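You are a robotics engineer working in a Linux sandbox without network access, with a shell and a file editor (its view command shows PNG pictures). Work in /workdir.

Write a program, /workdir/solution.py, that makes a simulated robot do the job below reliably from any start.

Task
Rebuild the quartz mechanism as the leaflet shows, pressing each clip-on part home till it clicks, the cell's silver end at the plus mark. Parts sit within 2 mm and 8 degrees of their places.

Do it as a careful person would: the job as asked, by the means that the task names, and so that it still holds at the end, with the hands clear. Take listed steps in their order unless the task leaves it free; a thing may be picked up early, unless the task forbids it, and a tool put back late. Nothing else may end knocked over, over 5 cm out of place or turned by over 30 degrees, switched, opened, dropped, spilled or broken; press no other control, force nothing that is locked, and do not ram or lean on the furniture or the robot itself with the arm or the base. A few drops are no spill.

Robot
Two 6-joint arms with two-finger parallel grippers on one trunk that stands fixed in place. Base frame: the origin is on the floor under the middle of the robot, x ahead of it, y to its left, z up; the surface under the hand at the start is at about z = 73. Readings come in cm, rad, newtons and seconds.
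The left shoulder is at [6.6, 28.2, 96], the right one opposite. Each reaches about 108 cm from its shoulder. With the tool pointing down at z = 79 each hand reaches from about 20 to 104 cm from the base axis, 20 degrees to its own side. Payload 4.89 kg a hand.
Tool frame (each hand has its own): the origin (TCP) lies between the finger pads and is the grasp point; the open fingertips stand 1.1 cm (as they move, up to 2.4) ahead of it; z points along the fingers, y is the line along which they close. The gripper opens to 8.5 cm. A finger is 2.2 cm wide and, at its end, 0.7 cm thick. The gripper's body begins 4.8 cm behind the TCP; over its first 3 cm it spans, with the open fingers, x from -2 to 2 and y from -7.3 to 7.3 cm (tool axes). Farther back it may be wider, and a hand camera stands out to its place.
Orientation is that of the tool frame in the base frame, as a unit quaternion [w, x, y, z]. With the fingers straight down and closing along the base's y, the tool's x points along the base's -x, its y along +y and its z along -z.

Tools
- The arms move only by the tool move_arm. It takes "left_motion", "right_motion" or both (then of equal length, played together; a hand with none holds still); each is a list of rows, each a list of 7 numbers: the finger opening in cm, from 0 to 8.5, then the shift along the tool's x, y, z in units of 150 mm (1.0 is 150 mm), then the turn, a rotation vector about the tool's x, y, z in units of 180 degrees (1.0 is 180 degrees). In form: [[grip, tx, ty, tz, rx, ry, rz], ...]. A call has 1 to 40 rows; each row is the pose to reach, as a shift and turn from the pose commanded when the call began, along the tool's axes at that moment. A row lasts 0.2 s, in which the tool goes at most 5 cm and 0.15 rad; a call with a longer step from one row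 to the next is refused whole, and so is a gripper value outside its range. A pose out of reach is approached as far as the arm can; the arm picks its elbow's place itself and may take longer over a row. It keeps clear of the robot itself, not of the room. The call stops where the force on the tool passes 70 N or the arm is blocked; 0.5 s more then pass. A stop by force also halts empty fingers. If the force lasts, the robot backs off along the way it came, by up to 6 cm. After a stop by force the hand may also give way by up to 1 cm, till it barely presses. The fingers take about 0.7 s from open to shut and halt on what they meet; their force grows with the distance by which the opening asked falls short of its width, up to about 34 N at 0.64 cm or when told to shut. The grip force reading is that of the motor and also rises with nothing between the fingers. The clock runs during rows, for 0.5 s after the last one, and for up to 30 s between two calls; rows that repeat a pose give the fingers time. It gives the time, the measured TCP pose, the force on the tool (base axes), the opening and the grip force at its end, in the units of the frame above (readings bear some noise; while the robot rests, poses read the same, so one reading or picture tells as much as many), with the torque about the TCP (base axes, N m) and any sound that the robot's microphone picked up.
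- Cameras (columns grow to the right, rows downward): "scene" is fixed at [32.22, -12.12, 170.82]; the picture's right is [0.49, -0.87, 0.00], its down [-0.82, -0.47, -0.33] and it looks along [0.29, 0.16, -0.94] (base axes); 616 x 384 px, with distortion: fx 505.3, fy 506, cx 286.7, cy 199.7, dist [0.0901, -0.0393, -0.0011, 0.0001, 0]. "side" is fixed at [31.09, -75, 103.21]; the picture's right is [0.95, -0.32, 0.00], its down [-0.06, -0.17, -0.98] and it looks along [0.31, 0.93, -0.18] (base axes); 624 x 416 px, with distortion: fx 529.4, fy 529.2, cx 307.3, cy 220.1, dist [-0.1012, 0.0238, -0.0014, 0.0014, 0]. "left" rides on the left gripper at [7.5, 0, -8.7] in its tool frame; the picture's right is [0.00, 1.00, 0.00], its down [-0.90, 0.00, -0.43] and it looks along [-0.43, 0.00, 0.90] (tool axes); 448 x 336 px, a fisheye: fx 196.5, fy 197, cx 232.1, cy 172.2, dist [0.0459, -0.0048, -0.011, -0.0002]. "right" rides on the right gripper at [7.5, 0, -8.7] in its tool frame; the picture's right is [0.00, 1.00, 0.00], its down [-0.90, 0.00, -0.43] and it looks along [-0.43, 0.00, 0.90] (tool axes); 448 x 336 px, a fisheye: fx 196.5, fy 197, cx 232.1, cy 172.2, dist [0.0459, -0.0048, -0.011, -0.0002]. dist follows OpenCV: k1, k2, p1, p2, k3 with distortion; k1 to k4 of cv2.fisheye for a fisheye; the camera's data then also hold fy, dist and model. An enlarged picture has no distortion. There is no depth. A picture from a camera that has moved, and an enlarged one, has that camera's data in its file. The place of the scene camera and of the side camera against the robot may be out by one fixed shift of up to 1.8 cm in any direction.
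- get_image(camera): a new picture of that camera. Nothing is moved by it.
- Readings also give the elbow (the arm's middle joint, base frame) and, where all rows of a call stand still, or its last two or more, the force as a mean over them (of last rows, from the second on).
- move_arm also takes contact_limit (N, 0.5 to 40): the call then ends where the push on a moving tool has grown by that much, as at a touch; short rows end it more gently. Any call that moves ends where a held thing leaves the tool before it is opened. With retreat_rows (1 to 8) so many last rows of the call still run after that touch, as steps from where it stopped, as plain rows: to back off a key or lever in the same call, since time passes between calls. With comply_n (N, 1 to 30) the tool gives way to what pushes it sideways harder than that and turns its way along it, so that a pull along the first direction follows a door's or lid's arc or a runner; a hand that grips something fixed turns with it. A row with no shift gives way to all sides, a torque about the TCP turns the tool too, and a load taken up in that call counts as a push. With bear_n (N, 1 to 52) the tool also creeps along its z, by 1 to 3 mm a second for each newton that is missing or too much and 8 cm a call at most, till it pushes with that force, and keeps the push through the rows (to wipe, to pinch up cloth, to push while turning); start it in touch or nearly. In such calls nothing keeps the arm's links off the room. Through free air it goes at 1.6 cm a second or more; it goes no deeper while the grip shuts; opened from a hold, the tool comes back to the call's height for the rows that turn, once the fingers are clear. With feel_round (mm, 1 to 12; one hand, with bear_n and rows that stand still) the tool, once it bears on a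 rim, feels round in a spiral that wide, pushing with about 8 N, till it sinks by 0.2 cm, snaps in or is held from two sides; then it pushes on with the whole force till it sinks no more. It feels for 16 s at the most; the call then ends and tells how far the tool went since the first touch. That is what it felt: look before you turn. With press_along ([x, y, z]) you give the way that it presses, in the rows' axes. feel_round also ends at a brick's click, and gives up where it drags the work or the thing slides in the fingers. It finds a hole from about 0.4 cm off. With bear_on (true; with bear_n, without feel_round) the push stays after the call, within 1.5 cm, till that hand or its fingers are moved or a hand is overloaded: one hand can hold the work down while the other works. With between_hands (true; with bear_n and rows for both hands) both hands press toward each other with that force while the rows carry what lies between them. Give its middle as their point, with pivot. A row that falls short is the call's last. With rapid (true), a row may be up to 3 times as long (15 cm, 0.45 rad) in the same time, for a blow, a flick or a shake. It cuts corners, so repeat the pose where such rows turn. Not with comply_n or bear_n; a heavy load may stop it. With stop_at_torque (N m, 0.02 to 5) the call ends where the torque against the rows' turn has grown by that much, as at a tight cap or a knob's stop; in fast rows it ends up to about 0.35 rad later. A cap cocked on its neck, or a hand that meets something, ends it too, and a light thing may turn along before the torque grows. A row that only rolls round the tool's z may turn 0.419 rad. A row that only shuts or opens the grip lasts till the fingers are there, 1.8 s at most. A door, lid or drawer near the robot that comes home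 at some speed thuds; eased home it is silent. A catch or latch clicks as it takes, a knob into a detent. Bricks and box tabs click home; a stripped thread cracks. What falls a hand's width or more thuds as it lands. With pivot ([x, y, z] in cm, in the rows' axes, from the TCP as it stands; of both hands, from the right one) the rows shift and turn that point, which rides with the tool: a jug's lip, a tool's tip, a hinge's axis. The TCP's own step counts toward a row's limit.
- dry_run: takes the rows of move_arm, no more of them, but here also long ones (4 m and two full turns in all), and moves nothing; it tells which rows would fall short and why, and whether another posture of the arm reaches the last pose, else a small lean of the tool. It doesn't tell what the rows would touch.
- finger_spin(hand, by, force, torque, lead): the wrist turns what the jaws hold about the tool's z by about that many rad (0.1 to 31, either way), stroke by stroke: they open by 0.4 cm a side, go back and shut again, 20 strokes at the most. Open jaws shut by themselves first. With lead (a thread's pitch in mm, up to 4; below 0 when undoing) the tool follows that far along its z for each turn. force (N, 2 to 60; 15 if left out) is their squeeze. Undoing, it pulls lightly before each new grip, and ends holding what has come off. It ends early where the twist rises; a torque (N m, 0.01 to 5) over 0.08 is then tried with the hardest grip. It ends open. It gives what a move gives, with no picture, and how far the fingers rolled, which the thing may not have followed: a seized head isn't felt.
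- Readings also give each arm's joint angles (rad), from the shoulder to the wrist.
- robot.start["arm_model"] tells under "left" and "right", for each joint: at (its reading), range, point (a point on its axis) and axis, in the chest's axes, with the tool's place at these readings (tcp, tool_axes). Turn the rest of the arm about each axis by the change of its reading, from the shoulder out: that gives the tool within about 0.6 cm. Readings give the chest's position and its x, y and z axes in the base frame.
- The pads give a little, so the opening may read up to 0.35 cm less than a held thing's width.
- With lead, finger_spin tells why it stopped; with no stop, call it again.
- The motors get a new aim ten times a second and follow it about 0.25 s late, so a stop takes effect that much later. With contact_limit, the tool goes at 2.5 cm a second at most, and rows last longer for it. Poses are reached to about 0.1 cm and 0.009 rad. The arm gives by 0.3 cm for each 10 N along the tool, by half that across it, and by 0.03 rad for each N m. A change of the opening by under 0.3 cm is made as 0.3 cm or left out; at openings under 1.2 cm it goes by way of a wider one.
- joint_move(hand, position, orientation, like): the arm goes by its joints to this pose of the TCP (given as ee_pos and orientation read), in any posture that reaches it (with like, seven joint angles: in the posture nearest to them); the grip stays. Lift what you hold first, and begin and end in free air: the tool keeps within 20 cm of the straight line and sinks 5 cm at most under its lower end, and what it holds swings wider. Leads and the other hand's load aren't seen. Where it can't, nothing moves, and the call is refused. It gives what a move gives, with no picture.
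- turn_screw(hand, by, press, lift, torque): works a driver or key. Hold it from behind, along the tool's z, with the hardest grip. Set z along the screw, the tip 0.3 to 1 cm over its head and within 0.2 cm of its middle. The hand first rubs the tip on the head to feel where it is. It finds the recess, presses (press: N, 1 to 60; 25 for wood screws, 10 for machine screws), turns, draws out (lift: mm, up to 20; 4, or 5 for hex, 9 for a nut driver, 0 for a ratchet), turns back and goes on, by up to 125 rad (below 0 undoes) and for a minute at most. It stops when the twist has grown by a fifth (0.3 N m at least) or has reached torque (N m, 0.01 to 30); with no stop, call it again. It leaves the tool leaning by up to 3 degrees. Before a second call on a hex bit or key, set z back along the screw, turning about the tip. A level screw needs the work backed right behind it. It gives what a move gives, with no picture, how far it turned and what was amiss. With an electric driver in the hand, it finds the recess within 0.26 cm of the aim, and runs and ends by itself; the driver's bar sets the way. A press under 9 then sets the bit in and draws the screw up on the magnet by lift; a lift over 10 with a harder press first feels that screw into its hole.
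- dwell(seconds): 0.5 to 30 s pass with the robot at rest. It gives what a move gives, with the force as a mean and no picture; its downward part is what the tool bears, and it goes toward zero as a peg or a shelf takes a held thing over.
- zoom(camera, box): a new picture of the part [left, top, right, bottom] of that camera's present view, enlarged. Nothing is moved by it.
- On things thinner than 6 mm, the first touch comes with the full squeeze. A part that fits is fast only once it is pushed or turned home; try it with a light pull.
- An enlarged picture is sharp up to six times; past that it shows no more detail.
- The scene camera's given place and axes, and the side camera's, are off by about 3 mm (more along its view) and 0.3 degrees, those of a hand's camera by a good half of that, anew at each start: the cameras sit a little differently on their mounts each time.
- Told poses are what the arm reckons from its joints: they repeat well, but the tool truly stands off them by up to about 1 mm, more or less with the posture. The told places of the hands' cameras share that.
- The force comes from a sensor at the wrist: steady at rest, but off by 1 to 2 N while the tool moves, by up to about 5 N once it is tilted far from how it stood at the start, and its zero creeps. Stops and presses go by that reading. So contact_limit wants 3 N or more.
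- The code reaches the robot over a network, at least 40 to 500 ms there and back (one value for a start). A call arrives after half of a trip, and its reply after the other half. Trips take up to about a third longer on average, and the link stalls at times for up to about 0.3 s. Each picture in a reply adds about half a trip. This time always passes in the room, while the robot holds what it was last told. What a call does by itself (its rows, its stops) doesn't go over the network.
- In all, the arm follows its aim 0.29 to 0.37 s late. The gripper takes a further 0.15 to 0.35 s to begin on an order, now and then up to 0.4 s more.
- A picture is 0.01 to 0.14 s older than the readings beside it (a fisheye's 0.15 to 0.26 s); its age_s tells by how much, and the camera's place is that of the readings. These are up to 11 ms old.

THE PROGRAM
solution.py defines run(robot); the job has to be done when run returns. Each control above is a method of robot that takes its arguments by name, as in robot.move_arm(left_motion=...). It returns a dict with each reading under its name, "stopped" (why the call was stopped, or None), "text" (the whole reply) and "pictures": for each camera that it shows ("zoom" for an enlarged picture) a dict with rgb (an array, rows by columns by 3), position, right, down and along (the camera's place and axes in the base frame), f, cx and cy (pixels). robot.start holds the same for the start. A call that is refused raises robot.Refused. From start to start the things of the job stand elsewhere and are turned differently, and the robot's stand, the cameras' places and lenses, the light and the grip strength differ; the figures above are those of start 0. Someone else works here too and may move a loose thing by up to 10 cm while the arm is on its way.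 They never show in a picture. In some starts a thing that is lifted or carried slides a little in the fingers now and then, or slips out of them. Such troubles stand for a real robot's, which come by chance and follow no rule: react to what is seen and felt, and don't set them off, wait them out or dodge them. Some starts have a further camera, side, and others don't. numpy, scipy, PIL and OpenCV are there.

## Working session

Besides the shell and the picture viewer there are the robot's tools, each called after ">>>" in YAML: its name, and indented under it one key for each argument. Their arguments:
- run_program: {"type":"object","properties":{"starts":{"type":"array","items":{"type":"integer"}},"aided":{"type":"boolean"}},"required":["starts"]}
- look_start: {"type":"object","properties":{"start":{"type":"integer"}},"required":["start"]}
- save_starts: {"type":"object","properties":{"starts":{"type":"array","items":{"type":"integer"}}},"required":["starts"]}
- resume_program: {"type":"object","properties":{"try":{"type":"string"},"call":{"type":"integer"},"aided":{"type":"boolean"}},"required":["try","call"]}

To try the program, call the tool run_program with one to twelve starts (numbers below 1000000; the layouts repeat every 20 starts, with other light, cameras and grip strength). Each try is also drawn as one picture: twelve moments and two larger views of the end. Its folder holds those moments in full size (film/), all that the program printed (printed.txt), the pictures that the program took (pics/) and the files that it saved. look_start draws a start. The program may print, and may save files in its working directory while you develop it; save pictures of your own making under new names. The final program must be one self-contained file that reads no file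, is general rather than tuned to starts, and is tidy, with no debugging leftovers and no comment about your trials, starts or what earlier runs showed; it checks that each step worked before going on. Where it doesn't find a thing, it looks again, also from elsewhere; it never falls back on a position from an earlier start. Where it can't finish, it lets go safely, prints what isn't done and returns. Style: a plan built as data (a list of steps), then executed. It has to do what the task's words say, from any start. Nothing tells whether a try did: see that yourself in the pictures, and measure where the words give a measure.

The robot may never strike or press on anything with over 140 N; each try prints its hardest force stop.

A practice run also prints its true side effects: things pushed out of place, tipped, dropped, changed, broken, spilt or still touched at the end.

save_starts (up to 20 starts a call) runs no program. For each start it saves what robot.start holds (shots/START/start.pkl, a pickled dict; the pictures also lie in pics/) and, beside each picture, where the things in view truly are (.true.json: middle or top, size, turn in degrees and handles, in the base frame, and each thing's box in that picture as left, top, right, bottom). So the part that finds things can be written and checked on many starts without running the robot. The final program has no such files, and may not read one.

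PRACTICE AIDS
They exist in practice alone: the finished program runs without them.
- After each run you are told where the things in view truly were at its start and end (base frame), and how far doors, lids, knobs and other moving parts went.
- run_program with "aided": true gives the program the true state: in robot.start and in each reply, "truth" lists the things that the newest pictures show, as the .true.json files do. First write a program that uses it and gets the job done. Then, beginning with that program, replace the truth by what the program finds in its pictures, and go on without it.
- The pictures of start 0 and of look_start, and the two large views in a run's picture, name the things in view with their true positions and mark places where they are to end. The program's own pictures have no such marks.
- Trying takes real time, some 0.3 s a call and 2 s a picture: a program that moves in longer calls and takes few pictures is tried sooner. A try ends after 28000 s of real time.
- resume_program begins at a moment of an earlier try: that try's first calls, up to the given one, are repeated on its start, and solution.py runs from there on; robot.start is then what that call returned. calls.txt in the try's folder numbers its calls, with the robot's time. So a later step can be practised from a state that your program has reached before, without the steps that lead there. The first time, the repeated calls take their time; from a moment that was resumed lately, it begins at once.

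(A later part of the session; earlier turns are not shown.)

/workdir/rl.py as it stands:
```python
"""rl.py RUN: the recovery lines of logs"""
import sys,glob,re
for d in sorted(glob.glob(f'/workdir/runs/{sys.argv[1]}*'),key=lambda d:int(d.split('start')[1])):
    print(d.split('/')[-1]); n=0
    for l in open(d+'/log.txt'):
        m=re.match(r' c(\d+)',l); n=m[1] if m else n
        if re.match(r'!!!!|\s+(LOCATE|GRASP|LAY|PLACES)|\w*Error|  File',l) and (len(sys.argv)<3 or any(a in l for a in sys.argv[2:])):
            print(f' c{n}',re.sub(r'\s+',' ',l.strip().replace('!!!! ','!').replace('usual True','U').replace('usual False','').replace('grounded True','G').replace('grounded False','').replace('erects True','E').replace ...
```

```bash
cd /workdir; grep rss runs/041_start0/log.txt | tail -1; grep rss runs/041_start4/log.txt | tail -1; python3 rl.py 041_start4 '!' LOCATE GRASP LAY | sed 's/pics \[[^]]*\] around \[[^]]*\]//' | cut -c1-150
```

```text
== take red cell c1768 t5112 rss 338 real 4345
== take red cell c1967 t3524 rss 332 real 3122
041_start4
 c41 !examine (stator plate): DROPPED
 c49 LOCATE stator plate  sup 0.83 share 1.0 at [56.12 -7.11 75.17] tilt 0 TRUE ([56.1, -7.1, 75.3], 0) 14s
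 c49 GRASP stator plate merit 1.79 w 0.96 op 1.86 U G at [58.67 -6.49 77.6 ] head 177 pitch -30 roll -0 lay 0.12 0s
 c57 !take (stator plate): the fingers missed the stator plate
 c66 LOCATE stator plate  sup 0.88 share 1.0 at [56.8 -6.57 75.18] tilt 0 TRUE ([56.8, -6.6, 75.3], 0) 16s
 c66 GRASP stator plate merit 2.50 w 0.96 op 1.86 U at [58.12 -4.42 77.45] head -138 pitch -30 roll -0 lay 0.13 0s
 c81 !line_up (stator plate): the way down is blocked for the stator plate
 c89 !line_up (stator plate): the way down is blocked for the stator plate
 c97 !line_up (stator plate): the way down is blocked for the stator plate
 c98 LAY stator plate cost 0.14 pitch -24 roll 0 tilt 6 drop 0.05
 c109 LOCATE stator plate  sup 0.93 share 1.0 at [ 70.55 -16.13 72.91] tilt 0 TRUE ([70.6, -16.1, 73.1], 0) 16s
 c109 GRASP stator plate merit 1.79 w 0.96 op 1.86 U G at [ 71.04 -15.64 75.73] head 129 pitch 25 roll -0 lay 0.05 0s
 c146 !examine (rotor): DROPPED
 c154 LOCATE rotor  sup 0.87 share 1.0 at [65.01 11.48 73.86] tilt 0 TRUE ([65.0, 11.4, 73.9], 0) 8s
 c154 GRASP rotor merit 3.33 w 0.56 op 1.46 U at [64.99 11.48 76.15] head 122 pitch -0 roll 0 lay 0.00 0s
 c187 !line_up (copper coil): DROPPED
 c195 LOCATE copper coil  sup 0.86 share 0.98 at [58.54 16.53 73.47] tilt 0 TRUE ([58.6, 16.5, 73.6], 0) 21s
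 c195 GRASP copper coil merit 3.24 w 1.00 op 1.90 U at [59.37 17.1 75.93] head -146 pitch -10 roll 0 lay 0.04 0s
 c227 !examine (circuit card): DROPPED
 c235 LOCATE circuit card  sup 0.91 share 1.0 at [43.49 -4.5 73.12] tilt 77 TRUE ([43.5, -4.5, 73.1], 76) 20s
 c235 GRASP circuit card merit 2.79 w 3.80 op 4.70 G at [43.32 -4.11 75.44] head 112 pitch -7 roll -0 lay 0.10 0s
 c245 LAY circuit card cost 0.14 pitch 6 roll 0 tilt 0 drop 0.27
 c257 LOCATE circuit card  sup 0.75 share 1.0 at [67.09 -5.46 72.96] tilt 76 TRUE ([67.1, -5.4, 73.1], 76) 19s
 c257 GRASP circuit card merit 2.70 w 0.17 op 2.70 U G E at [65.4 -6.83 75.43] head 39 pitch -0 roll -0 lay 0.90 0s
 c267 !take (circuit card): the fingers missed the circuit card
 c278 LOCATE circuit card  sup 0.81 share 1.0 at [67.58 -5.92 73.02] tilt 77 TRUE ([67.6, -5.9, 73.1], 76) 19s
 c278 GRASP circuit card merit 2.70 w 0.17 op 2.70 U G E at [65.9 -7.34 75.43] head 40 pitch -0 roll -0 lay 0.90 0s
 c288 !take (circuit card): the fingers missed the circuit card
 c299 LOCATE circuit card  sup 0.77 share 1.0 at [68.12 -6.34 73.01] tilt 77 TRUE ([68.1, -6.3, 73.1], 76) 19s
 c299 GRASP circuit card merit 2.70 w 0.17 op 2.70 U G E at [66.44 -7.72 75.43] head 39 pitch -0 roll -0 lay 0.90 0s
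 c309 !take (circuit card): the fingers missed the circuit card
 c320 LOCATE circuit card  sup 0.77 share 1.0 at [68.59 -6.79 72.97] tilt 76 TRUE ([68.6, -6.7, 73.1], 76) 17s
 c320 GRASP circuit card merit 2.70 w 0.17 op 2.70 U G E at [66.86 -8.18 75.43] head 39 pitch 0 roll -0 lay 0.90 0s
 c330 !take (circuit card): the fingers missed the circuit card
 c341 LOCATE circuit card  sup 0.81 share 1.0 at [69.13 -7.06 73.01] tilt 77 TRUE ([69.1, -7.0, 73.1], 76) 16s
 c341 GRASP circuit card merit 2.70 w 0.17 op 2.70 U G E at [67.46 -8.45 75.43] head 39 pitch 0 roll -0 lay 0.90 0s
 c351 !take (circuit card): the fingers missed the circuit card
 c353 !GAVE UP circuit card
 c366 !examine (white gear): DROPPED
 c374 LOCATE white gear  sup 0.58 share 1.0 at [59.47 22.38 73.68] tilt 2 TRUE ([59.5, 22.4, 73.8], 0) 6s
 c374 GRASP white gear merit 3.31 w 0.56 op 1.46 U at [59.49 22.41 76.06] head 13 pitch 2 roll -0 lay 0.00 0s
 c407 !examine (yellow gear): DROPPED
 c415 LOCATE yellow gear  sup 0.67 share 0.77 at [33.72 9.49 73.59] tilt 2 TRUE ([33.8, 9.5, 73.7], 0) 7s
 c415 GRASP yellow gear merit 3.21 w 0.56 op 1.46 U at [33.76 9.47 76.07] head 89 pitch -0 roll 2 lay 0.00 0s
 c448 !line_up (blue gear): DROPPED
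 c456 LOCATE blue gear  sup 0.64 share 0.94 at [54.03 10.85 75.51] tilt 106 TRUE ([54.1, 10.8, 75.5], 106) 7s
 c456 GRASP blue gear merit 3.30 w 0.14 op 1.04 at [54.76 10.76 78.74] head 147 pitch 16 roll 16 lay 0.88 7s
 c463 LAY blue gear cost 0.88 pitch -0 roll -42 tilt 48 drop -0.00
 c474 LOCATE blue gear  sup 0.58 share 1.0 at [69.66 41.43 73.46] tilt 0 TRUE ([69.7, 41.4, 73.6], 0) 7s
 c474 GRASP blue gear merit 3.09 w 0.56 op 1.46 U at [69.62 41.43 76.01] head -78 pitch 0 roll -0 lay 0.00 0s
 c508 !line_up (green gear): DROPPED
 c516 LOCATE green gear  sup 0.51 share 1.0 at [40.53 14.1 73.29] tilt 5 TRUE ([40.6, 14.1, 73.5], 0) 9s
 c516 GRASP green gear merit 3.12 w 0.56 op 1.46 U at [40.67 14.12 75.85] head -63 pitch 2 roll -5 lay 0.00 0s
 c551 !examine (red gear): DROPPED
 c559 LOCATE red gear  sup 0.66 share 0.99 at [56.15 21.66 73.3 ] tilt 0 TRUE ([56.2, 21.6, 73.5], 0) 7s
 c559 GRASP red gear merit 3.12 w 0.56 op 1.46 U at [56.1 21.65 75.78] head -91 pitch -0 roll 0 lay 0.00 0s
 c591 !examine (bridge plate): DROPPED
 c599 LOCATE bridge plate  sup 0.88 share 0.43 at [55.76 -7.82 74.95] tilt 0 TRUE ([55.7, -7.9, 75.0], 0) 15s
 c599 GRASP bridge plate merit 3.31 w 7.60 op 8.50 U at [54.56 -7.84 75.88] head -179 pitch 0 roll 0 lay 0.21 0s
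 c716 !take (silver contact): the silver contact is not to be found
 c803 !take (silver contact): the silver contact is not to be found
 c890 !take (silver contact): the silver contact is not to be found
 c977 !take (silver contact): the silver contact is not to be found
 c1064 !take (silver contact): the silver contact is not to be found
 c1151 !take (silver contact): the silver contact is not to be found
 c1151 !GAVE UP silver contact
 c1238 !take (gold contact): the gold contact is not to be found
 c1325 !take (gold contact): the gold contact is not to be found
 c1412 !take (gold contact): the gold contact is not to be found
 c1499 !take (gold contact): the gold contact is not to be found
 c1586 !take (gold contact): the gold contact is not to be found
 c1673 !take (gold contact): the gold contact is not to be found
 c1673 !GAVE UP gold contact
 c1685 !examine (smoky cover): DROPPED
 c1693 LOCATE smoky cover  sup 0.98 share 0.51 at [39.27 22.69 74.01] tilt 0 TRUE ([39.3, 22.7, 74.1], 0) 11s
 c1693 GRASP smoky cover merit 3.39 w 5.88 op 6.78 U at [39.26 22.69 75.67] head -75 pitch -0 roll 0 lay 0.00 0s
 c1734 !examine (hanger plate): DROPPED
 c1742 LOCATE hanger plate  sup 0.89 share 1.0 at [60.9 -9.2 72.87] tilt 0 TRUE ([60.9, -9.2, 73.1], 0) 18s
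 c1742 GRASP hanger plate merit 1.79 w 3.00 op 3.90 G at [61.18 -9.15 75.67] head -171 pitch -24 roll 0 lay 0.05 0s
 c1751 !take (hanger plate): the fingers missed the hanger plate
 c1760 LOCATE hanger plate  sup 0.84 share 1.0 at [60.8 -8.87 72.88] tilt 0 TRUE ([60.8, -8.9, 73.1], 0) 18s
 c1760 GRASP hanger plate merit 1.78 w 3.00 op 3.90 G at [59.49 -9.1 75.67] head -170 pitch 24 roll 0 lay 0.05 0s
 c1766 !take (hanger plate): the fingers met something over the hanger plate
 c1774 LOCATE hanger plate  sup 0.83 share 1.0 at [60.78 -8.86 72.92] tilt 0 TRUE ([60.8, -8.9, 73.1], 0) 18s
 c1774 GRASP hanger plate merit 1.74 w 3.00 op 3.90 G at [60.18 -8.97 75.67] head -170 pitch 24 roll 0 lay 0.05 0s
 c1784 LAY hanger plate cost 0.10 pitch 24 roll 0 tilt 0 drop 0.17
 c1795 LOCATE hanger plate  sup 0.97 share 0.96 at [ 70.21 -15.97 72.91] tilt 0 TRUE ([70.2, -16.0, 73.1], 0) 17s
 c1795 GRASP hanger plate merit 1.79 w 3.00 op 3.90 G at [ 70.5 -15.7 75.66] head -141 pitch 24 roll 0 lay 0.05 0s
 c1805 LAY hanger plate cost 0.10 pitch 24 roll 0 tilt 0 drop 0.17
 c1816 LOCATE hanger plate  sup 0.98 share 0.99 at [ 70.17 -15.83 72.89] tilt 0 TRUE ([70.2, -15.8, 73.1], 0) 19s
 c1816 GRASP hanger plate merit 1.79 w 3.00 op 3.90 G at [ 70.37 -16.07 75.67] head 140 pitch -24 roll 0 lay 0.05 0s
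 c1825 !take (hanger plate): the fingers missed the hanger plate
 c1834 LOCATE hanger plate  sup 0.98 share 0.98 at [ 69.9 -16.03 72.92] tilt 0 TRUE ([69.9, -16.0, 73.1], 0) 19s
 c1834 GRASP hanger plate merit 1.79 w 3.00 op 3.90 G at [ 69.92 -15.96 75.66] head -131 pitch 24 roll 0 lay 0.05 0s
 c1844 LAY hanger plate cost 0.09 pitch 24 roll 0 tilt 0 drop 0.16
 c1855 LOCATE hanger plate  sup 0.88 share 0.98 at [ 70.28 -15.92 72.87] tilt 0 TRUE ([70.3, -15.9, 73.1], 0) 19s
 c1855 GRASP hanger plate merit 1.79 w 3.00 op 3.90 G at [ 69.96 -16.24 75.66] head -130 pitch -24 roll 0 lay 0.05 0s
 c1865 LAY hanger plate cost 0.09 pitch -24 roll 0 tilt 0 drop 0.16
 c1876 LOCATE hanger plate  sup 0.94 share 0.98 at [ 70.16 -15.94 72.9 ] tilt 0 TRUE ([70.2, -15.9, 73.1], 0) 19s
 c1876 GRASP hanger plate merit 1.79 w 3.00 op 3.90 G at [ 70.13 -15.93 75.66] head 50 pitch -24 roll -0 lay 0.05 0s
 c1887 !take (hanger plate): stopped in row 3 (right hand): the held thing left the tool; the commanded pose is now the measured one
 c1896 LOCATE hanger plate  sup 0.94 share 0.99 at [ 70.19 -15.64 72.94] tilt 0 TRUE ([70.2, -15.6, 73.1], 0) 20s
 c1896 GRASP hanger plate merit 1.79 w 3.00 op 3.90 G at [ 69.09 -14.77 75.67] head -40 pitch -24 roll -0 lay 0.05 0s
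 c1906 LAY hanger plate cost 0.10 pitch -24 roll 0 tilt 0 drop 0.18
 c1907 !take (hanger plate): stopped in row 15 (right hand): the held thing left the tool; the commanded pose is now the measured one
 c1909 !GAVE UP hanger plate
 c1922 !examine (setting wheel): DROPPED
 c1930 LOCATE setting wheel  sup 0.94 share 1.0 at [39.64 -9.45 73.47] tilt 0 TRUE ([39.6, -9.5, 73.6], 0) 10s
 c1930 GRASP setting wheel merit 3.24 w 1.50 op 2.40 U at [39.62 -9.45 75.68] head -161 pitch -0 roll -0 lay 0.00 0s
 c1966 !examine (red cell): DROPPED
 c1974 LOCATE red cell  sup 0.85 share 1.0 at [43.68 12.1 73.61] tilt 13 TRUE ([43.7, 12.0, 73.7], 1) 16s
 c1974 GRASP red cell merit 3.15 w 1.44 op 2.34 U at [43.64 11.69 75.8 ] head -106 pitch 10 roll -3 lay 0.04 0s
```

```bash
cd /workdir && python3 rl.py 041_start0 '!' LOCATE GRASP LAY | sed 's/pics \[[^]]*\] around \[[^]]*\]//; s/merit /m/; s/the fingers //; s/share /sh/; s/ [0-9]*s$//; s/ plate//g; s/ contact//g; s/circuit //g' | cut -c1-130
```

```text
041_start0
 c41 !examine (stator): DROPPED
 c49 LOCATE stator  sup 0.94 sh0.97 at [64.85 -8.93 74.63] tilt 18 TRUE ([64.8, -8.9, 74.7], 18)
 c49 GRASP stator m2.08 w 2.42 op 3.32 G at [64.83 -8.88 77.09] head 174 pitch -30 roll 1 lay 0.14
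 c58 LAY stator cost 0.28 pitch -60 roll 0 tilt 12 drop -0.00
 c69 LOCATE stator  sup 0.95 sh0.99 at [ 75.15 -13.15 73.05] tilt 0 TRUE ([75.1, -13.1, 73.1], 0)
 c69 GRASP stator m1.79 w 0.96 op 1.86 U G at [ 75.7 -12.67 75.73] head 131 pitch 25 roll -0 lay 0.05
 c78 !take (stator): missed the stator
 c87 LOCATE stator  sup 0.8 sh0.99 at [ 74.41 -18.34 73.06] tilt 0 TRUE ([74.4, -18.3, 73.1], 0)
 c87 GRASP stator m1.79 w 0.96 op 1.86 U G at [ 74.99 -17.89 75.74] head 127 pitch 25 roll 0 lay 0.05
 c125 !examine (rotor): DROPPED
 c133 LOCATE rotor  sup 0.76 sh1.0 at [57.17 10.89 73.31] tilt 96 TRUE ([57.1, 10.8, 73.3], 95)
 c133 GRASP rotor m2.18 w 0.91 op 1.81 G at [57.04 10.63 75.65] head 4 pitch -0 roll 6 lay 0.82
 c144 LAY rotor cost 0.83 pitch -60 roll 0 tilt 36 drop 0.25
 c148 !take (rotor): the left arm fell short
 c149 !recover (rotor): the left arm fell short
 c156 LOCATE rotor  sup 0.75 sh1.0 at [51.31 -3.61 73.29] tilt 96 TRUE ([51.2, -3.6, 73.3], 95)
 c156 GRASP rotor m1.71 w 0.56 op 1.46 G at [50.23 -2.56 75.76] head 127 pitch 36 roll -4 lay 0.14
 c166 LAY rotor cost 0.12 pitch -60 roll 0 tilt 0 drop 0.09
 c170 !take (rotor): the left arm fell short
 c171 !recover (rotor): the left arm fell short
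 c178 LOCATE rotor  sup 0.88 sh1.0 at [51.45 -3.74 73.91] tilt 0 TRUE ([51.4, -3.8, 73.9], 0)
 c178 GRASP rotor m3.33 w 0.56 op 1.46 U at [51.45 -3.74 76.15] head 154 pitch 0 roll 0 lay 0.00
 c242 !line_up (copper coil): DROPPED
 c250 LOCATE copper coil  sup 0.81 sh0.91 at [68.31 17.3 73.58] tilt 0 TRUE ([68.3, 17.2, 73.6], 0)
 c250 GRASP copper coil m3.35 w 1.00 op 1.90 U at [69.33 17.28 75.89] head 179 pitch -10 roll -0 lay 0.04
 c311 !examine (card): DROPPED
 c320 LOCATE card  sup 0.87 sh1.0 at [53.66 -5.25 73.65] tilt 102 TRUE ([53.6, -5.3, 73.7], 102)
 c320 GRASP card m2.70 w 0.17 op 2.70 U G E at [51.55 -5.85 75.43] head 16 pitch -0 roll -0 lay 0.90
 c330 !take (card): missed the card
 c342 LOCATE card  sup 0.69 sh1.0 at [53.63 -5.15 73.67] tilt 96 TRUE ([53.6, -5.2, 73.7], 97)
 c342 GRASP card m2.70 w 0.17 op 2.70 U G E at [51.45 -5.2 75.43] head 1 pitch -0 roll -0 lay 0.90
 c386 !insert (card): the card does not go in
 c413 !insert (card): the card does not go in
 c440 !insert (card): the card does not go in
 c441 LAY card cost 0.96 pitch 24 roll -38 tilt 52 drop 0.00
 c454 LOCATE card  sup 0.9 sh0.99 at [50.95 -1.57 73.04] tilt 77 TRUE ([50.8, -1.6, 73.1], 76)
 c454 GRASP card m2.70 w 0.17 op 2.70 U G E at [52.98 -2.2 75.43] head 162 pitch -0 roll -0 lay 0.90
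 c463 !take (card): missed the card
 c465 !GAVE UP card
 c477 !examine (white gear): DROPPED
 c485 LOCATE white gear  sup 0.53 sh1.0 at [60.84 7.01 75.29] tilt 2 TRUE ([60.7, 7.0, 75.3], 0)
 c485 GRASP white gear m2.64 w 0.56 op 1.46 U at [60.25 6.93 78.03] head 12 pitch -11 roll -1 lay 0.04
 c517 !examine (yellow gear): DROPPED
 c525 LOCATE yellow gear  sup 0.63 sh0.85 at [66.25 21.6 73.47] tilt 0 TRUE ([66.1, 21.5, 73.7], 0)
 c525 GRASP yellow gear m3.21 w 0.56 op 1.46 U at [66.18 21.6 76.02] head 14 pitch 0 roll 0 lay 0.00
 c558 !examine (blue gear): DROPPED
 c566 LOCATE blue gear  sup 0.58 sh1.0 at [57.8 29.1 74.63] tilt 132 TRUE ([57.7, 29.0, 74.6], 132)
 c566 GRASP blue gear m3.13 w 0.14 op 1.04 at [58.09 31.15 77.18] head -145 pitch 2 roll 42 lay 0.88
 c574 LAY blue gear cost 0.88 pitch -0 roll -42 tilt 48 drop 0.00
 c585 LOCATE blue gear  sup 0.62 sh1.0 at [68.6 37.26 73.5 ] tilt 0 TRUE ([68.6, 37.2, 73.6], 0)
 c585 GRASP blue gear m3.09 w 0.56 op 1.46 U at [68.57 37.26 76.01] head -99 pitch -0 roll 0 lay 0.00
 c620 !line_up (green gear): DROPPED
 c628 LOCATE green gear  sup 0.5 sh1.0 at [57.93 11.89 73.38] tilt 0 TRUE ([57.9, 11.9, 73.5], 0)
 c634 LOCATE green gear  sup 0.08 sh0.18 at [52.01 24.63 75.28] tilt 0 TRUE ([57.9, 11.9, 73.5], 0)
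 c640 LOCATE green gear  sup 0.59 sh0.03 at [58.75 7.06 75.14] tilt 78 TRUE ([57.9, 11.9, 73.5], 0)
 c640 GRASP green gear m2.19 w 0.56 op 1.46 G at [59.66 6.84 77.51] head 1 pitch -6 roll 6 lay 0.49
 c650 !take (green gear): missed the green gear
 c660 LOCATE green gear  sup 0.5 sh1.0 at [57.94 11.9 73.34] tilt 0 TRUE ([57.9, 11.9, 73.5], 0)
 c660 GRASP green gear m2.60 w 0.56 op 1.46 U at [57.43 11.87 75.93] head -177 pitch 10 roll 0 lay 0.04
 c693 !examine (red gear): DROPPED
 c701 LOCATE red gear  sup 0.61 sh0.87 at [61.88 19.42 74.46] tilt 3 TRUE ([61.8, 19.4, 74.5], 0)
 c701 GRASP red gear m3.12 w 0.56 op 1.46 U at [61.87 19.54 76.86] head -99 pitch -3 roll 0 lay 0.00
 c735 !line_up (bridge): DROPPED
 c743 LOCATE bridge  sup 0.83 sh1.0 at [59.22 15.21 73.61] tilt 8 TRUE ([59.2, 15.2, 73.6], 8)
 c743 GRASP bridge m2.88 w 1.72 op 2.62 at [57.17 15.07 76.04] head 170 pitch -23 roll 8 lay 0.12
 c751 LAY bridge cost 0.12 pitch -18 roll 0 tilt 6 drop 0.01
 c762 LOCATE bridge  sup 0.88 sh1.0 at [51.03 -9.46 73.11] tilt 0 TRUE ([51.0, -9.5, 73.1], 0)
 c762 GRASP bridge m2.57 w 1.72 op 2.62 G at [ 48.16 -10.16 75.47] head 0 pitch -0 roll -0 lay 0.05
 c773 LAY bridge cost 0.04 pitch -0 roll 0 tilt 0 drop 0.07
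 c785 LOCATE bridge  sup 0.77 sh1.0 at [71.62 -0.04 73.4 ] tilt 6 TRUE ([71.5, -0.1, 73.4], 7)
 c785 GRASP bridge m2.54 w 1.72 op 2.62 G at [74.46 0.43 75.77] head 179 pitch 8 roll -5 lay 0.05
 c795 LAY bridge cost 0.08 pitch 12 roll 0 tilt 0 drop 0.15
 c806 LOCATE bridge  sup 0.79 sh1.0 at [72.03 -0.18 73.25] tilt 0 TRUE ([71.9, -0.2, 73.4], 6)
 c806 GRASP bridge m2.57 w 1.72 op 2.62 G at [74.93 0.51 75.47] head -180 pitch -0 roll -0 lay 0.05
 c816 LAY bridge cost 0.03 pitch -0 roll 0 tilt 0 drop 0.06
 c827 LOCATE bridge  sup 0.79 sh1.0 at [71.89 -0.27 73.25] tilt 0 TRUE ([71.8, -0.3, 73.4], 6)
 c827 GRASP bridge m2.57 w 1.72 op 2.62 G at [75.44 0.4 75.47] head 180 pitch -0 roll -0 lay 0.05
 c837 LAY bridge cost 0.03 pitch -0 roll 0 tilt 0 drop 0.05
 c848 LOCATE bridge  sup 0.83 sh1.0 at [65.72 17.61 73.4 ] tilt 5 TRUE ([65.7, 17.5, 73.4], 5)
 c848 GRASP bridge m2.54 w 1.72 op 2.62 G at [66.72 20.13 75.75] head 51 pitch -9 roll -4 lay 0.05
 c859 LAY bridge cost 0.07 pitch -12 roll 0 tilt 0 drop 0.13
 c863 !take (bridge): the bridge does not come to lie so that it can be fitted
 c871 LOCATE bridge  sup 0.88 sh1.0 at [51.04 -9.42 73.08] tilt 0 TRUE ([50.9, -9.5, 73.1], 0)
 c871 GRASP bridge m2.57 w 1.72 op 2.62 G at [ 48.05 -10.12 75.47] head -180 pitch 0 roll -0 lay 0.05
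 c881 LAY bridge cost 0.04 pitch -0 roll 0 tilt 0 drop 0.08
 c892 LOCATE bridge  sup 0.91 sh1.0 at [51. -9.47 73.13] tilt 0 TRUE ([50.9, -9.5, 73.1], 0)
 c892 GRASP bridge m2.57 w 1.72 op 2.62 G at [ 47.49 -10.19 75.47] head 0 pitch -0 roll 0 lay 0.05
 c903 LAY bridge cost 0.04 pitch -0 roll 0 tilt 0 drop 0.08
 c915 LOCATE bridge  sup 0.85 sh1.0 at [65.83 17.66 73.38] tilt 4 TRUE ([65.8, 17.6, 73.4], 4)
 c915 GRASP bridge m2.54 w 1.72 op 2.62 G at [67. 20.43 75.73] head 51 pitch -9 roll -3 lay 0.05
 c926 LAY bridge cost 0.07 pitch -12 roll 0 tilt 0 drop 0.13
 c937 LOCATE bridge  sup 0.92 sh1.0 at [51. -9.5 73.14] tilt 0 TRUE ([50.9, -9.5, 73.1], 0)
 c937 GRASP bridge m2.57 w 1.72 op 2.62 G at [ 47.35 -10.16 75.47] head 179 pitch 0 roll 0 lay 0.05
 c946 !take (bridge): missed the bridge
 c955 LOCATE bridge  sup 0.91 sh1.0 at [51.01 -9.53 73.13] tilt 0 TRUE ([50.9, -9.6, 73.1], 0)
 c955 GRASP bridge m2.52 w 1.72 op 2.62 G at [ 48.55 -10.25 75.66] head -180 pitch -12 roll -0 lay 0.05
 c965 LAY bridge cost 0.03 pitch -12 roll 0 tilt 0 drop 0.06
 c976 LOCATE bridge  sup 0.89 sh1.0 at [51.1 -9.42 73.12] tilt 0 TRUE ([51.0, -9.5, 73.1], 0)
 c976 GRASP bridge m2.51 w 1.72 op 2.62 G at [ 48.56 -10.14 75.66] head -180 pitch 12 roll -0 lay 0.05
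 c985 !take (bridge): missed the bridge
 c994 LOCATE bridge  sup 0.88 sh1.0 at [51.09 -9.5 73.13] tilt 0 TRUE ([51.0, -9.5, 73.1], 0)
 c994 GRASP bridge m2.52 w 1.72 op 2.62 G at [ 48.43 -10.25 75.66] head 1 pitch 12 roll -0 lay 0.05
 c1005 LAY bridge cost 0.04 pitch 12 roll 0 tilt 0 drop 0.07
 c1017 LOCATE bridge  sup 0.79 sh1.0 at [71.91 -0.34 73.28] tilt 0 TRUE ([71.8, -0.4, 73.4], 6)
 c1017 GRASP bridge m2.52 w 1.72 op 2.62 G at [74.4 0.37 75.66] head 1 pitch -12 roll 0 lay 0.05
 c1028 LAY bridge cost 0.04 pitch -12 roll 0 tilt 0 drop 0.07
 c1040 LOCATE bridge  sup 0.89 sh1.0 at [51.05 -9.47 73.14] tilt 0 TRUE ([51.0, -9.5, 73.1], 0)
 c1040 GRASP bridge m2.50 w 1.72 op 2.62 G at [ 48.58 -10.1 75.66] head -2 pitch -12 roll -0 lay 0.05
 c1050 !take (bridge): missed the bridge
 c1060 LOCATE bridge  sup 0.88 sh1.0 at [51.06 -9.52 73.13] tilt 0 TRUE ([51.0, -9.5, 73.1], 0)
 c1060 GRASP bridge m2.38 w 1.72 op 2.62 G at [ 46.89 -10.13 75.47] head -1 pitch -0 roll -0 lay 0.05
 c1070 !take (bridge): missed the bridge
 c1072 !GAVE UP bridge
 c1088 !line_up (silver): DROPPED
 c1097 LOCATE silver  sup 0.55 sh0.93 at [73.97 5.45 73.85] tilt 180 TRUE ([73.9, 5.4, 73.9], 180)
 c1097 GRASP silver m3.27 w 1.20 op 2.10 at [73.92 6.23 76.28] head 92 pitch -0 roll 0 lay 0.60
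 c1105 LAY silver cost 0.60 pitch -60 roll 0 tilt 30 drop 0.00
 c1118 LOCATE silver  sup 0.7 sh1.0 at [ 51.25 -12.66 73.02] tilt 84 TRUE ([51.1, -12.7, 73.1], 85)
 c1118 GRASP silver m2.61 w 1.20 op 2.10 G at [ 50.96 -12.99 75.49] head -129 pitch 0 roll 0 lay 0.11
 c1126 !take (silver): missed the silver
 c1137 LOCATE silver  sup 0.74 sh1.0 at [ 51.64 -12.88 73.04] tilt 84 TRUE ([51.5, -12.9, 73.1], 85)
 c1137 GRASP silver m2.61 w 1.20 op 2.10 G at [ 51.32 -13.18 75.49] head -136 pitch 0 roll 0 lay 0.11
 c1145 !take (silver): missed the silver
 c1156 LOCATE silver  sup 0.72 sh1.0 at [ 51.64 -12.81 73.03] tilt 84 TRUE ([51.5, -12.8, 73.1], 85)
 c1156 GRASP silver m2.61 w 1.20 op 2.10 G at [ 51.33 -13.13 75.49] head 46 pitch -0 roll -0 lay 0.11
 c1166 !take (silver): missed the silver
 c1177 LOCATE silver  sup 0.75 sh1.0 at [ 51.87 -12.95 73.04] tilt 84 TRUE ([51.8, -13.0, 73.1], 85)
 c1177 GRASP silver m2.48 w 1.20 op 2.10 G at [ 51.62 -13.2 75.67] head -134 pitch 12 roll -0 lay 0.08
 c1187 LAY silver cost 0.08 pitch 18 roll 0 tilt 0 drop 0.15
 c1199 LOCATE silver  sup 0.64 sh0.99 at [ 75.05 -10.13 73. ] tilt 84 TRUE ([75.0, -10.1, 73.1], 85)
 c1199 GRASP silver m2.60 w 1.20 op 2.10 G at [ 75.23 -10.13 75.49] head -179 pitch 0 roll -0 lay 0.08
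 c1208 !take (silver): missed the silver
 c1217 LOCATE silver  sup 0.74 sh0.95 at [ 75.11 -10.32 73.03] tilt 84 TRUE ([75.1, -10.3, 73.1], 85)
 c1217 GRASP silver m2.53 w 1.20 op 2.10 G at [ 75.62 -10.31 75.49] head -178 pitch 0 roll 0 lay 0.07
 c1226 !take (silver): missed the silver
 c1228 !GAVE UP silver
 c1241 !line_up (gold): DROPPED
 c1249 LOCATE gold  sup 0.76 sh1.0 at [65.31 -2.94 73.03] tilt 85 TRUE ([65.3, -3.0, 73.1], 85)
 c1249 GRASP gold m2.48 w 1.20 op 2.10 G at [65.45 -2.49 75.54] head 64 pitch 1 roll -1 lay 0.08
 c1259 !take (gold): missed the gold
 c1268 LOCATE gold  sup 0.84 sh1.0 at [67.29 -3.17 73.05] tilt 86 TRUE ([67.3, -3.2, 73.1], 85)
 c1268 GRASP gold m1.81 w 1.20 op 1.70 G at [67.84 -2.59 75.74] head 43 pitch -22 roll -1 lay 0.05
 c1279 LAY gold cost 0.09 pitch -18 roll 0 tilt nan drop 0.17
 c1290 LOCATE gold  sup 0.66 sh1.0 at [ 75.02 -16.85 73.15] tilt 90 TRUE ([75.0, -16.9, 73.1], 85)
 c1290 GRASP gold m1.61 w 1.20 op 2.10 G at [ 74.04 -16.91 75.73] head -177 pitch 30 roll -0 lay 1.85
 c1300 LAY gold cost 1.85 pitch -60 roll 0 tilt 90 drop 0.41
 c1304 !take (gold): the right arm fell short
 c1312 LOCATE gold  sup 0.76 sh1.0 at [ 78.52 -14.52 73.17] tilt 90 TRUE ([78.5, -14.5, 73.1], 90)
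 c1312 GRASP gold m1.45 w 1.20 op 2.10 G at [ 79.66 -15.86 75.62] head 130 pitch -42 roll 0 lay 1.71
 c1321 !take (gold): missed the gold
 c1330 LOCATE gold  sup 0.87 sh1.0 at [ 78.5 -14.43 73.13] tilt 90 TRUE ([78.5, -14.4, 73.1], 90)
 c1330 GRASP gold m1.61 w 1.20 op 2.10 G at [ 79.15 -15.18 75.73] head -49 pitch 30 roll 0 lay 1.85
 c1339 !take (gold): missed the gold
 c1348 LOCATE gold  sup 0.84 sh1.0 at [ 79.04 -13.88 73.06] tilt 90 TRUE ([79.0, -13.9, 73.1], 90)
 c1348 GRASP gold m1.45 w 1.20 op 2.10 G at [ 80.33 -15.06 75.61] head 138 pitch -42 roll -0 lay 1.71
 c1350 !take (gold): the right arm fell short
 c1351 !GAVE UP gold
 c1366 !line_up (smoky cover): DROPPED
 c1374 LOCATE smoky cover  sup 0.94 sh0.78 at [54.22 10.5 74.04] tilt 0 TRUE ([54.2, 10.5, 74.1], 0)
 c1374 GRASP smoky cover m3.28 w 5.88 op 6.78 U at [54.22 10.49 76.02] head -81 pitch 0 roll 0 lay 0.00
 c1414 !examine (hanger): DROPPED
 c1422 LOCATE hanger  sup 0.86 sh1.0 at [ 68.46 -13.89 74.01] tilt 0 TRUE ([68.4, -13.9, 74.1], 0)
 c1422 GRASP hanger m1.92 w 3.00 op 3.90 G at [ 68.43 -13.65 76.63] head 91 pitch 24 roll 0 lay 0.07
 c1432 LAY hanger cost 0.09 pitch 24 roll 0 tilt 0 drop 0.15
 c1444 LOCATE hanger  sup 0.86 sh1.0 at [50.64 8.04 73.01] tilt 0 TRUE ([50.5, 8.0, 73.1], 0)
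 c1444 GRASP hanger m1.80 w 3.00 op 3.90 G at [51.01 8.04 75.66] head 1 pitch -24 roll -0 lay 0.05
 c1455 LAY hanger cost 0.04 pitch -24 roll 0 tilt 0 drop 0.06
 c1469 LOCATE hanger  sup 0.88 sh1.0 at [50.64 7.95 73.06] tilt 0 TRUE ([50.6, 7.9, 73.1], 0)
 c1469 GRASP hanger m1.92 w 3.00 op 3.90 G at [50.76 7.95 75.63] head -180 pitch 24 roll 0 lay 0.07
 c1479 LAY hanger cost 0.04 pitch 24 roll 0 tilt 0 drop 0.05
 c1492 LOCATE hanger  sup 0.91 sh1.0 at [50.66 7.98 73.03] tilt 0 TRUE ([50.6, 8.0, 73.1], 0)
 c1492 GRASP hanger m1.92 w 3.00 op 3.90 G at [50.53 7.98 75.63] head 0 pitch 24 roll -0 lay 0.07
 c1503 LAY hanger cost 0.06 pitch 24 roll 0 tilt 0 drop 0.09
 c1517 LOCATE hanger  sup 0.89 sh1.0 at [50.64 8.03 73.05] tilt 0 TRUE ([50.6, 8.0, 73.1], 0)
 c1517 GRASP hanger m1.88 w 3.00 op 3.90 G at [50.04 8.03 75.64] head 180 pitch 24 roll 0 lay 0.07
 c1527 LAY hanger cost 0.05 pitch 24 roll 0 tilt 0 drop 0.08
 c1540 LOCATE hanger  sup 0.94 sh1.0 at [50.71 7.96 73.01] tilt 0 TRUE ([50.6, 7.9, 73.1], 0)
 c1540 GRASP hanger m1.92 w 3.00 op 3.90 G at [50.93 7.96 75.63] head 0 pitch 24 roll -0 lay 0.07
 c1551 LAY hanger cost 0.05 pitch 24 roll 0 tilt 0 drop 0.08
 c1552 !take (hanger): stopped in row 14 (left hand): the held thing left the tool; the commanded pose is now the measured one
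 c1563 LOCATE hanger  sup 0.94 sh1.0 at [50.5 9.26 73.01] tilt 0 TRUE ([50.4, 9.2, 73.1], 0)
 c1563 GRASP hanger m1.80 w 3.00 op 3.90 G at [50.47 9.3 75.66] head 101 pitch -24 roll 0 lay 0.05
 c1573 LAY hanger cost 0.05 pitch -24 roll 0 tilt 0 drop 0.08
 c1586 LOCATE hanger  sup 0.95 sh0.99 at [50.75 7.97 72.99] tilt 0 TRUE ([50.6, 7.9, 73.1], 0)
 c1586 GRASP hanger m1.81 w 3.00 op 3.90 G at [50.72 7.6 75.66] head 91 pitch -24 roll 0 lay 0.06
 c1595 !take (hanger): missed the hanger
 c1606 LOCATE hanger  sup 0.9 sh0.99 at [50.99 8.17 73.03] tilt 0 TRUE ([50.9, 8.1, 73.1], 0)
 c1606 GRASP hanger m1.79 w 3.00 op 3.90 G at [50.89 9.52 75.67] head -86 pitch -24 roll -0 lay 0.05
 c1615 !take (hanger): missed the hanger
 c1626 LOCATE hanger  sup 0.9 sh1.0 at [50.74 7.76 73.03] tilt 0 TRUE ([50.7, 7.7, 73.1], 0)
 c1626 GRASP hanger m1.79 w 3.00 op 3.90 G at [50.29 7.68 75.67] head 10 pitch 24 roll 0 lay 0.05
 c1637 LAY hanger cost 0.05 pitch 24 roll 0 tilt 0 drop 0.08
 c1651 LOCATE hanger  sup 0.92 sh0.96 at [50.63 7.97 73.05] tilt 0 TRUE ([50.5, 7.9, 73.1], 0)
 c1651 GRASP hanger m1.89 w 3.00 op 3.90 G at [50.62 7.85 75.63] head 90 pitch 24 roll 0 lay 0.07
 c1661 LAY hanger cost 0.06 pitch 24 roll 0 tilt 0 drop 0.09
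 c1674 LOCATE hanger  sup 0.94 sh0.99 at [50.65 7.96 73.02] tilt 0 TRUE ([50.6, 7.9, 73.1], 0)
 c1674 GRASP hanger m1.80 w 3.00 op 3.90 G at [50.4 7.69 75.66] head 50 pitch -24 roll 0 lay 0.05
 c1684 !take (hanger): missed the hanger
 c1695 LOCATE hanger  sup 0.94 sh0.99 at [49.91 9.09 73.04] tilt 0 TRUE ([49.8, 9.0, 73.1], 0)
 c1695 GRASP hanger m1.84 w 3.00 op 3.90 G at [50.31 8.66 75.65] head -46 pitch 24 roll -0 lay 0.06
 c1704 !take (hanger): missed the hanger
 c1706 !GAVE UP hanger
 c1720 !examine (setting wheel): DROPPED
 c1728 LOCATE setting wheel  sup 0.8 sh0.38 at [ 80.89 -16.93 73.53] tilt 0 TRUE ([80.9, -16.9, 73.6], 0)
 c1728 GRASP setting wheel m3.24 w 1.50 op 2.40 U at [ 80.88 -16.92 75.68] head -168 pitch -0 roll -0 lay 0.00
 c1767 !examine (red cell): DROPPED
 c1775 LOCATE red cell  sup 0.92 sh1.0 at [45.28 6.3 73.65] tilt 4 TRUE ([45.2, 6.3, 73.7], 1)
 c1775 GRASP red cell m3.08 w 1.44 op 2.34 U at [45.34 6.42 75.69] head -51 pitch -0 roll -4 lay 0.00
```

```bash
cd /workdir; cat dev/e4.py dev/e3.py | head -80
```

```text
import random as _random
def drop_on_way(h,goal,share,width):
    rows=h.line(h.aim,goal,2.0); k=max(int(share*len(rows))-2,0); rows=rows[:k+5]; rows+=rows[-1:]*2
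    steps=[untwist(UPRIGHT@inv(h.aim)@T@UPRIGHT) for T in rows]
    rep=h.robot.move_arm(**{h.side+'_motion':[[float(v) for v in (0 if i<k else min(width+.6,8.5),*s[:3]/15,*s[3:]/np.pi)] for i,s in enumerate(steps)]})
    h.read(rep); h.aim=h.at if rep['stopped'] else rows[-1]; h.grip=min(width+.6,8.5)
def run(robot):
    robot=Traced(robot); shop=Workshop(robot); shop.check_cameras(None); shop.survey(); shop.locate_housing(None)
    sc=shop.scene; rnd=_random.Random(int(robot.start['pictures']['left']['f']*1000)); names=list(PARTS); rnd.shuffle(names)
    names.sort(key=lambda n:(n=='smoky cover')-(n=='white gear'))
    _pickle.dump(dict(sc.where),open('where0.pkl','wb'))
    for name in names:
        try:
            shop.held=None; shop.take(name); h=shop.hand
            goal=above(shop.seated_hand(name,sc.where['housing']),TRAVEL); goal=pose(rnd.uniform(-7,1),rnd.uniform(-3,3))@goal
            h.go(above(h.aim,TRAVEL)); drop_on_way(h,goal,rnd.uniform(.15,1.0),PARTS[name].width); shop.held=None
            lost=h.at[:3,3].copy(); h.go(above(h.aim,TABLE+22),grip=8.5,rest=2); h.look((*lost[:2],TABLE),16)
            t=next((t for t in robot.truth if t['name']==name),None)
            if t is None: print('UNSEEN',name); continue
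            c=np.array(t['centre'])+[rnd.uniform(-.4,.4),rnd.uniform(-.4,.4),0]; ns=[]
            for turn in (-50,0,50):
                shop.travel(h,pose(*c[:2],max(c[2]+8.5,TABLE+9.5),np.radians(180+turn)),grip=8.5,rest=3); ns.append(h.look(c,radius_of(name)+2).n)
            t=next((t for t in robot.truth if t['name']==name),t)
            _log('SAMPLE',dict(t,lost=[float(v) for v in lost.round(1)],views=ns))
            sc.where[name]=pose(*t['centre'][:2],max(t['centre'][2]-.5,TABLE),np.radians(t['yaw']))
        except (Trouble,robot.Refused,KeyError) as e:
            _log('ERR',name,repr(e))
            try: shop.recover(name)
            except Trouble: pass
    Scene.read_plan=lambda s,p:[]
    _log('SURVEY',robot.n); shop.survey(); _save()
_sight0=Workshop.sight
def _sight(self,name):
    keep=Workshop.survey
    def no(self,w=None): raise Trouble('no second survey')
    Workshop.survey=no
    try: return _sight0(self,name)
    finally: Workshop.survey=keep
Workshop.sight=_sight
def truth_of(hand,name,p):
    hand.look(p,6)
    return next((t for t in hand.robot.truth if t['name']==name),None)
def run(robot):
    robot=Traced(robot); shop=Workshop(robot); shop.check_cameras(None); shop.survey(); shop.locate_housing(None)
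    sc=shop.scene
    for name,(gx,gy,head,width) in {'stator plate':(0,1.0,90,.96),'hanger plate':(0,0.5,90,3.0)}.items():
        shop.held=None; shop.take(name); h=shop.hand
        obs=sc.obstacles(name)
        spot=max(product(range(42,56),range(-20,10)),key=lambda p:min(norm(obs[:,:2]-p,axis=1).min(),8)-0.01*norm(np.array(p)-h.at[:2,3]))
        T=pose(*spot,TABLE+4.3)@pose(*-h.aim[:3,3])@h.aim
        shop.travel(h,T); h.fingers(min(h.gap+.6,8.5)); shop.held=None
        h.go(pose(*spot,TABLE+8,np.pi),grip=8.5,rest=4)
        pts=cloud(SHAPES[name],np.eye(4)); mid=(pts.min(0)+pts.max(0))/2
        for pitch,push,shut in ((0,8,0),(0,18,0),(0,3,1),(0,10,1),(-25,4,0),(-25,12,0),(-45,4,0),(-45,12,0),(-45,4,1),(-60,4,0)):
          try:
            t=truth_of(h,name,(*spot,TABLE)); c=np.array(t['centre']); spot=c[:2]
            P=pose(c[0],c[1],TABLE,np.radians(t['yaw']))@pose(-mid[0],-mid[1]); sc.where[name]=P
            hd=min((head,head+180),key=lambda k:abs(h.twist_of(P@tips(0,0,0,k))))
            p=np.radians(pitch)
            G=P@hand_at(tips(gx,gy,0,hd,pitch)@pose(1.1*(pitch<0)),width+.5)
            h.go(above(G,TABLE+8),grip=width+.6); h.settle(pose(z=1.0)@G)
            h.lower(pose(z=-0.6)@G,3.0); z0=h.at[2,3]-G[2,3]
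            h.send([pose(z=-push/25)@h.aim]*3); F=h.force[2]
            h.fingers(0 if not shut else width-.12); g1=h.gap; F1=h.force[2]
            h.send([pose(z=k*.3)@h.aim for k in range(1,11)]); t=truth_of(h,name,c)
            print(name[:6],'pitch',pitch,'push',push,'partial',shut,'touch at',round(z0,2),'F',round(F,1),round(F1,1),'gap',g1,h.gap,t and (t['centre'],t['yaw'],t['tilt']))
            if t['centre'][2]>TABLE+1.0:
                h.lower(pose(z=-(t['centre'][2]-TABLE-.3))@h.aim); h.let_go()
            h.go(pose(z=3)@h.aim,grip=max(h.grip,1)); h.go(pose(*spot,TABLE+8,np.pi),grip=8.5,rest=3)
          except Trouble as e:
            print('ERR',name,repr(e)); h.send([pose(z=k)@h.aim for k in range(1,5)]); h.go(pose(*spot,TABLE+8,np.pi),grip=8.5,rest=3)
    _save()
```

```bash
cd /workdir && grep -nE "^ c(25[7-9]|26[0-8]) " runs/041_start4/log.txt | cut -c1-200; echo; grep -nE "^ c(32[0-9]|33[01]|34[2-9]|35[0-9]|36[0-9]) |HELD circuit|TRUE.*inhand" runs/041_start0/log.txt | sed -n '/c321/,/c366/p' | cut -c1-200
```

```text
445: c257 t546 r n12 g8.50  -> [66.19, -5.35, 82.8] gap 8.53 F [0.13, 0.29, 0.47] 
448: c259 t570 r n20 g8.50  -> [65.59, -6.64, 83.39] gap 8.53 F [0.0, 0.0, 0.3] 
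449: c260 t572 r n5 g8.50  -> [65.44, -6.84, 80.59] gap 8.53 F [0.1, -0.2, 0.5] 
450: c261 t573 r n1 g2.70  -> [65.43, -6.84, 80.61] gap 2.69 F [0.3, -0.16, 0.55] 
451: c262 t576 r n9 g2.70 con4.0 -> [65.42, -6.85, 76.72] gap 2.69 F [0.4, 0.1, 0.6] 
452: c263 t577 r n3 g2.70  -> [65.42, -6.85, 76.73] gap 2.69 F [0.23, 0.01, 0.52] 
453: c264 t579 r n3 g2.70 con4.0 -> [65.42, -6.87, 75.42] gap 2.69 F [0.1, -0.1, 0.6] 
454: c265 t580 r n1 g2.70 con3.0 -> [65.41, -6.85, 75.33] gap 2.69 F [0.0, -0.1, 1.1] stopped in row 1 (right hand): the force on the tool changed by as much as was asked
455: c266 t581 r n3 g2.70  -> [65.41, -6.85, 75.33] gap 2.69 F [0.13, -0.01, 0.81] 
456: c267 t583 r n2 g0.00  -> [65.51, -6.79, 75.94] gap 0.61 F [-1.09, 0.27, 9.43] 
459: c268 t586 r n2 g1.01  -> [65.65, -6.9, 76.46] gap 0.99 F [0.39, -0.79, 1.83] 
```

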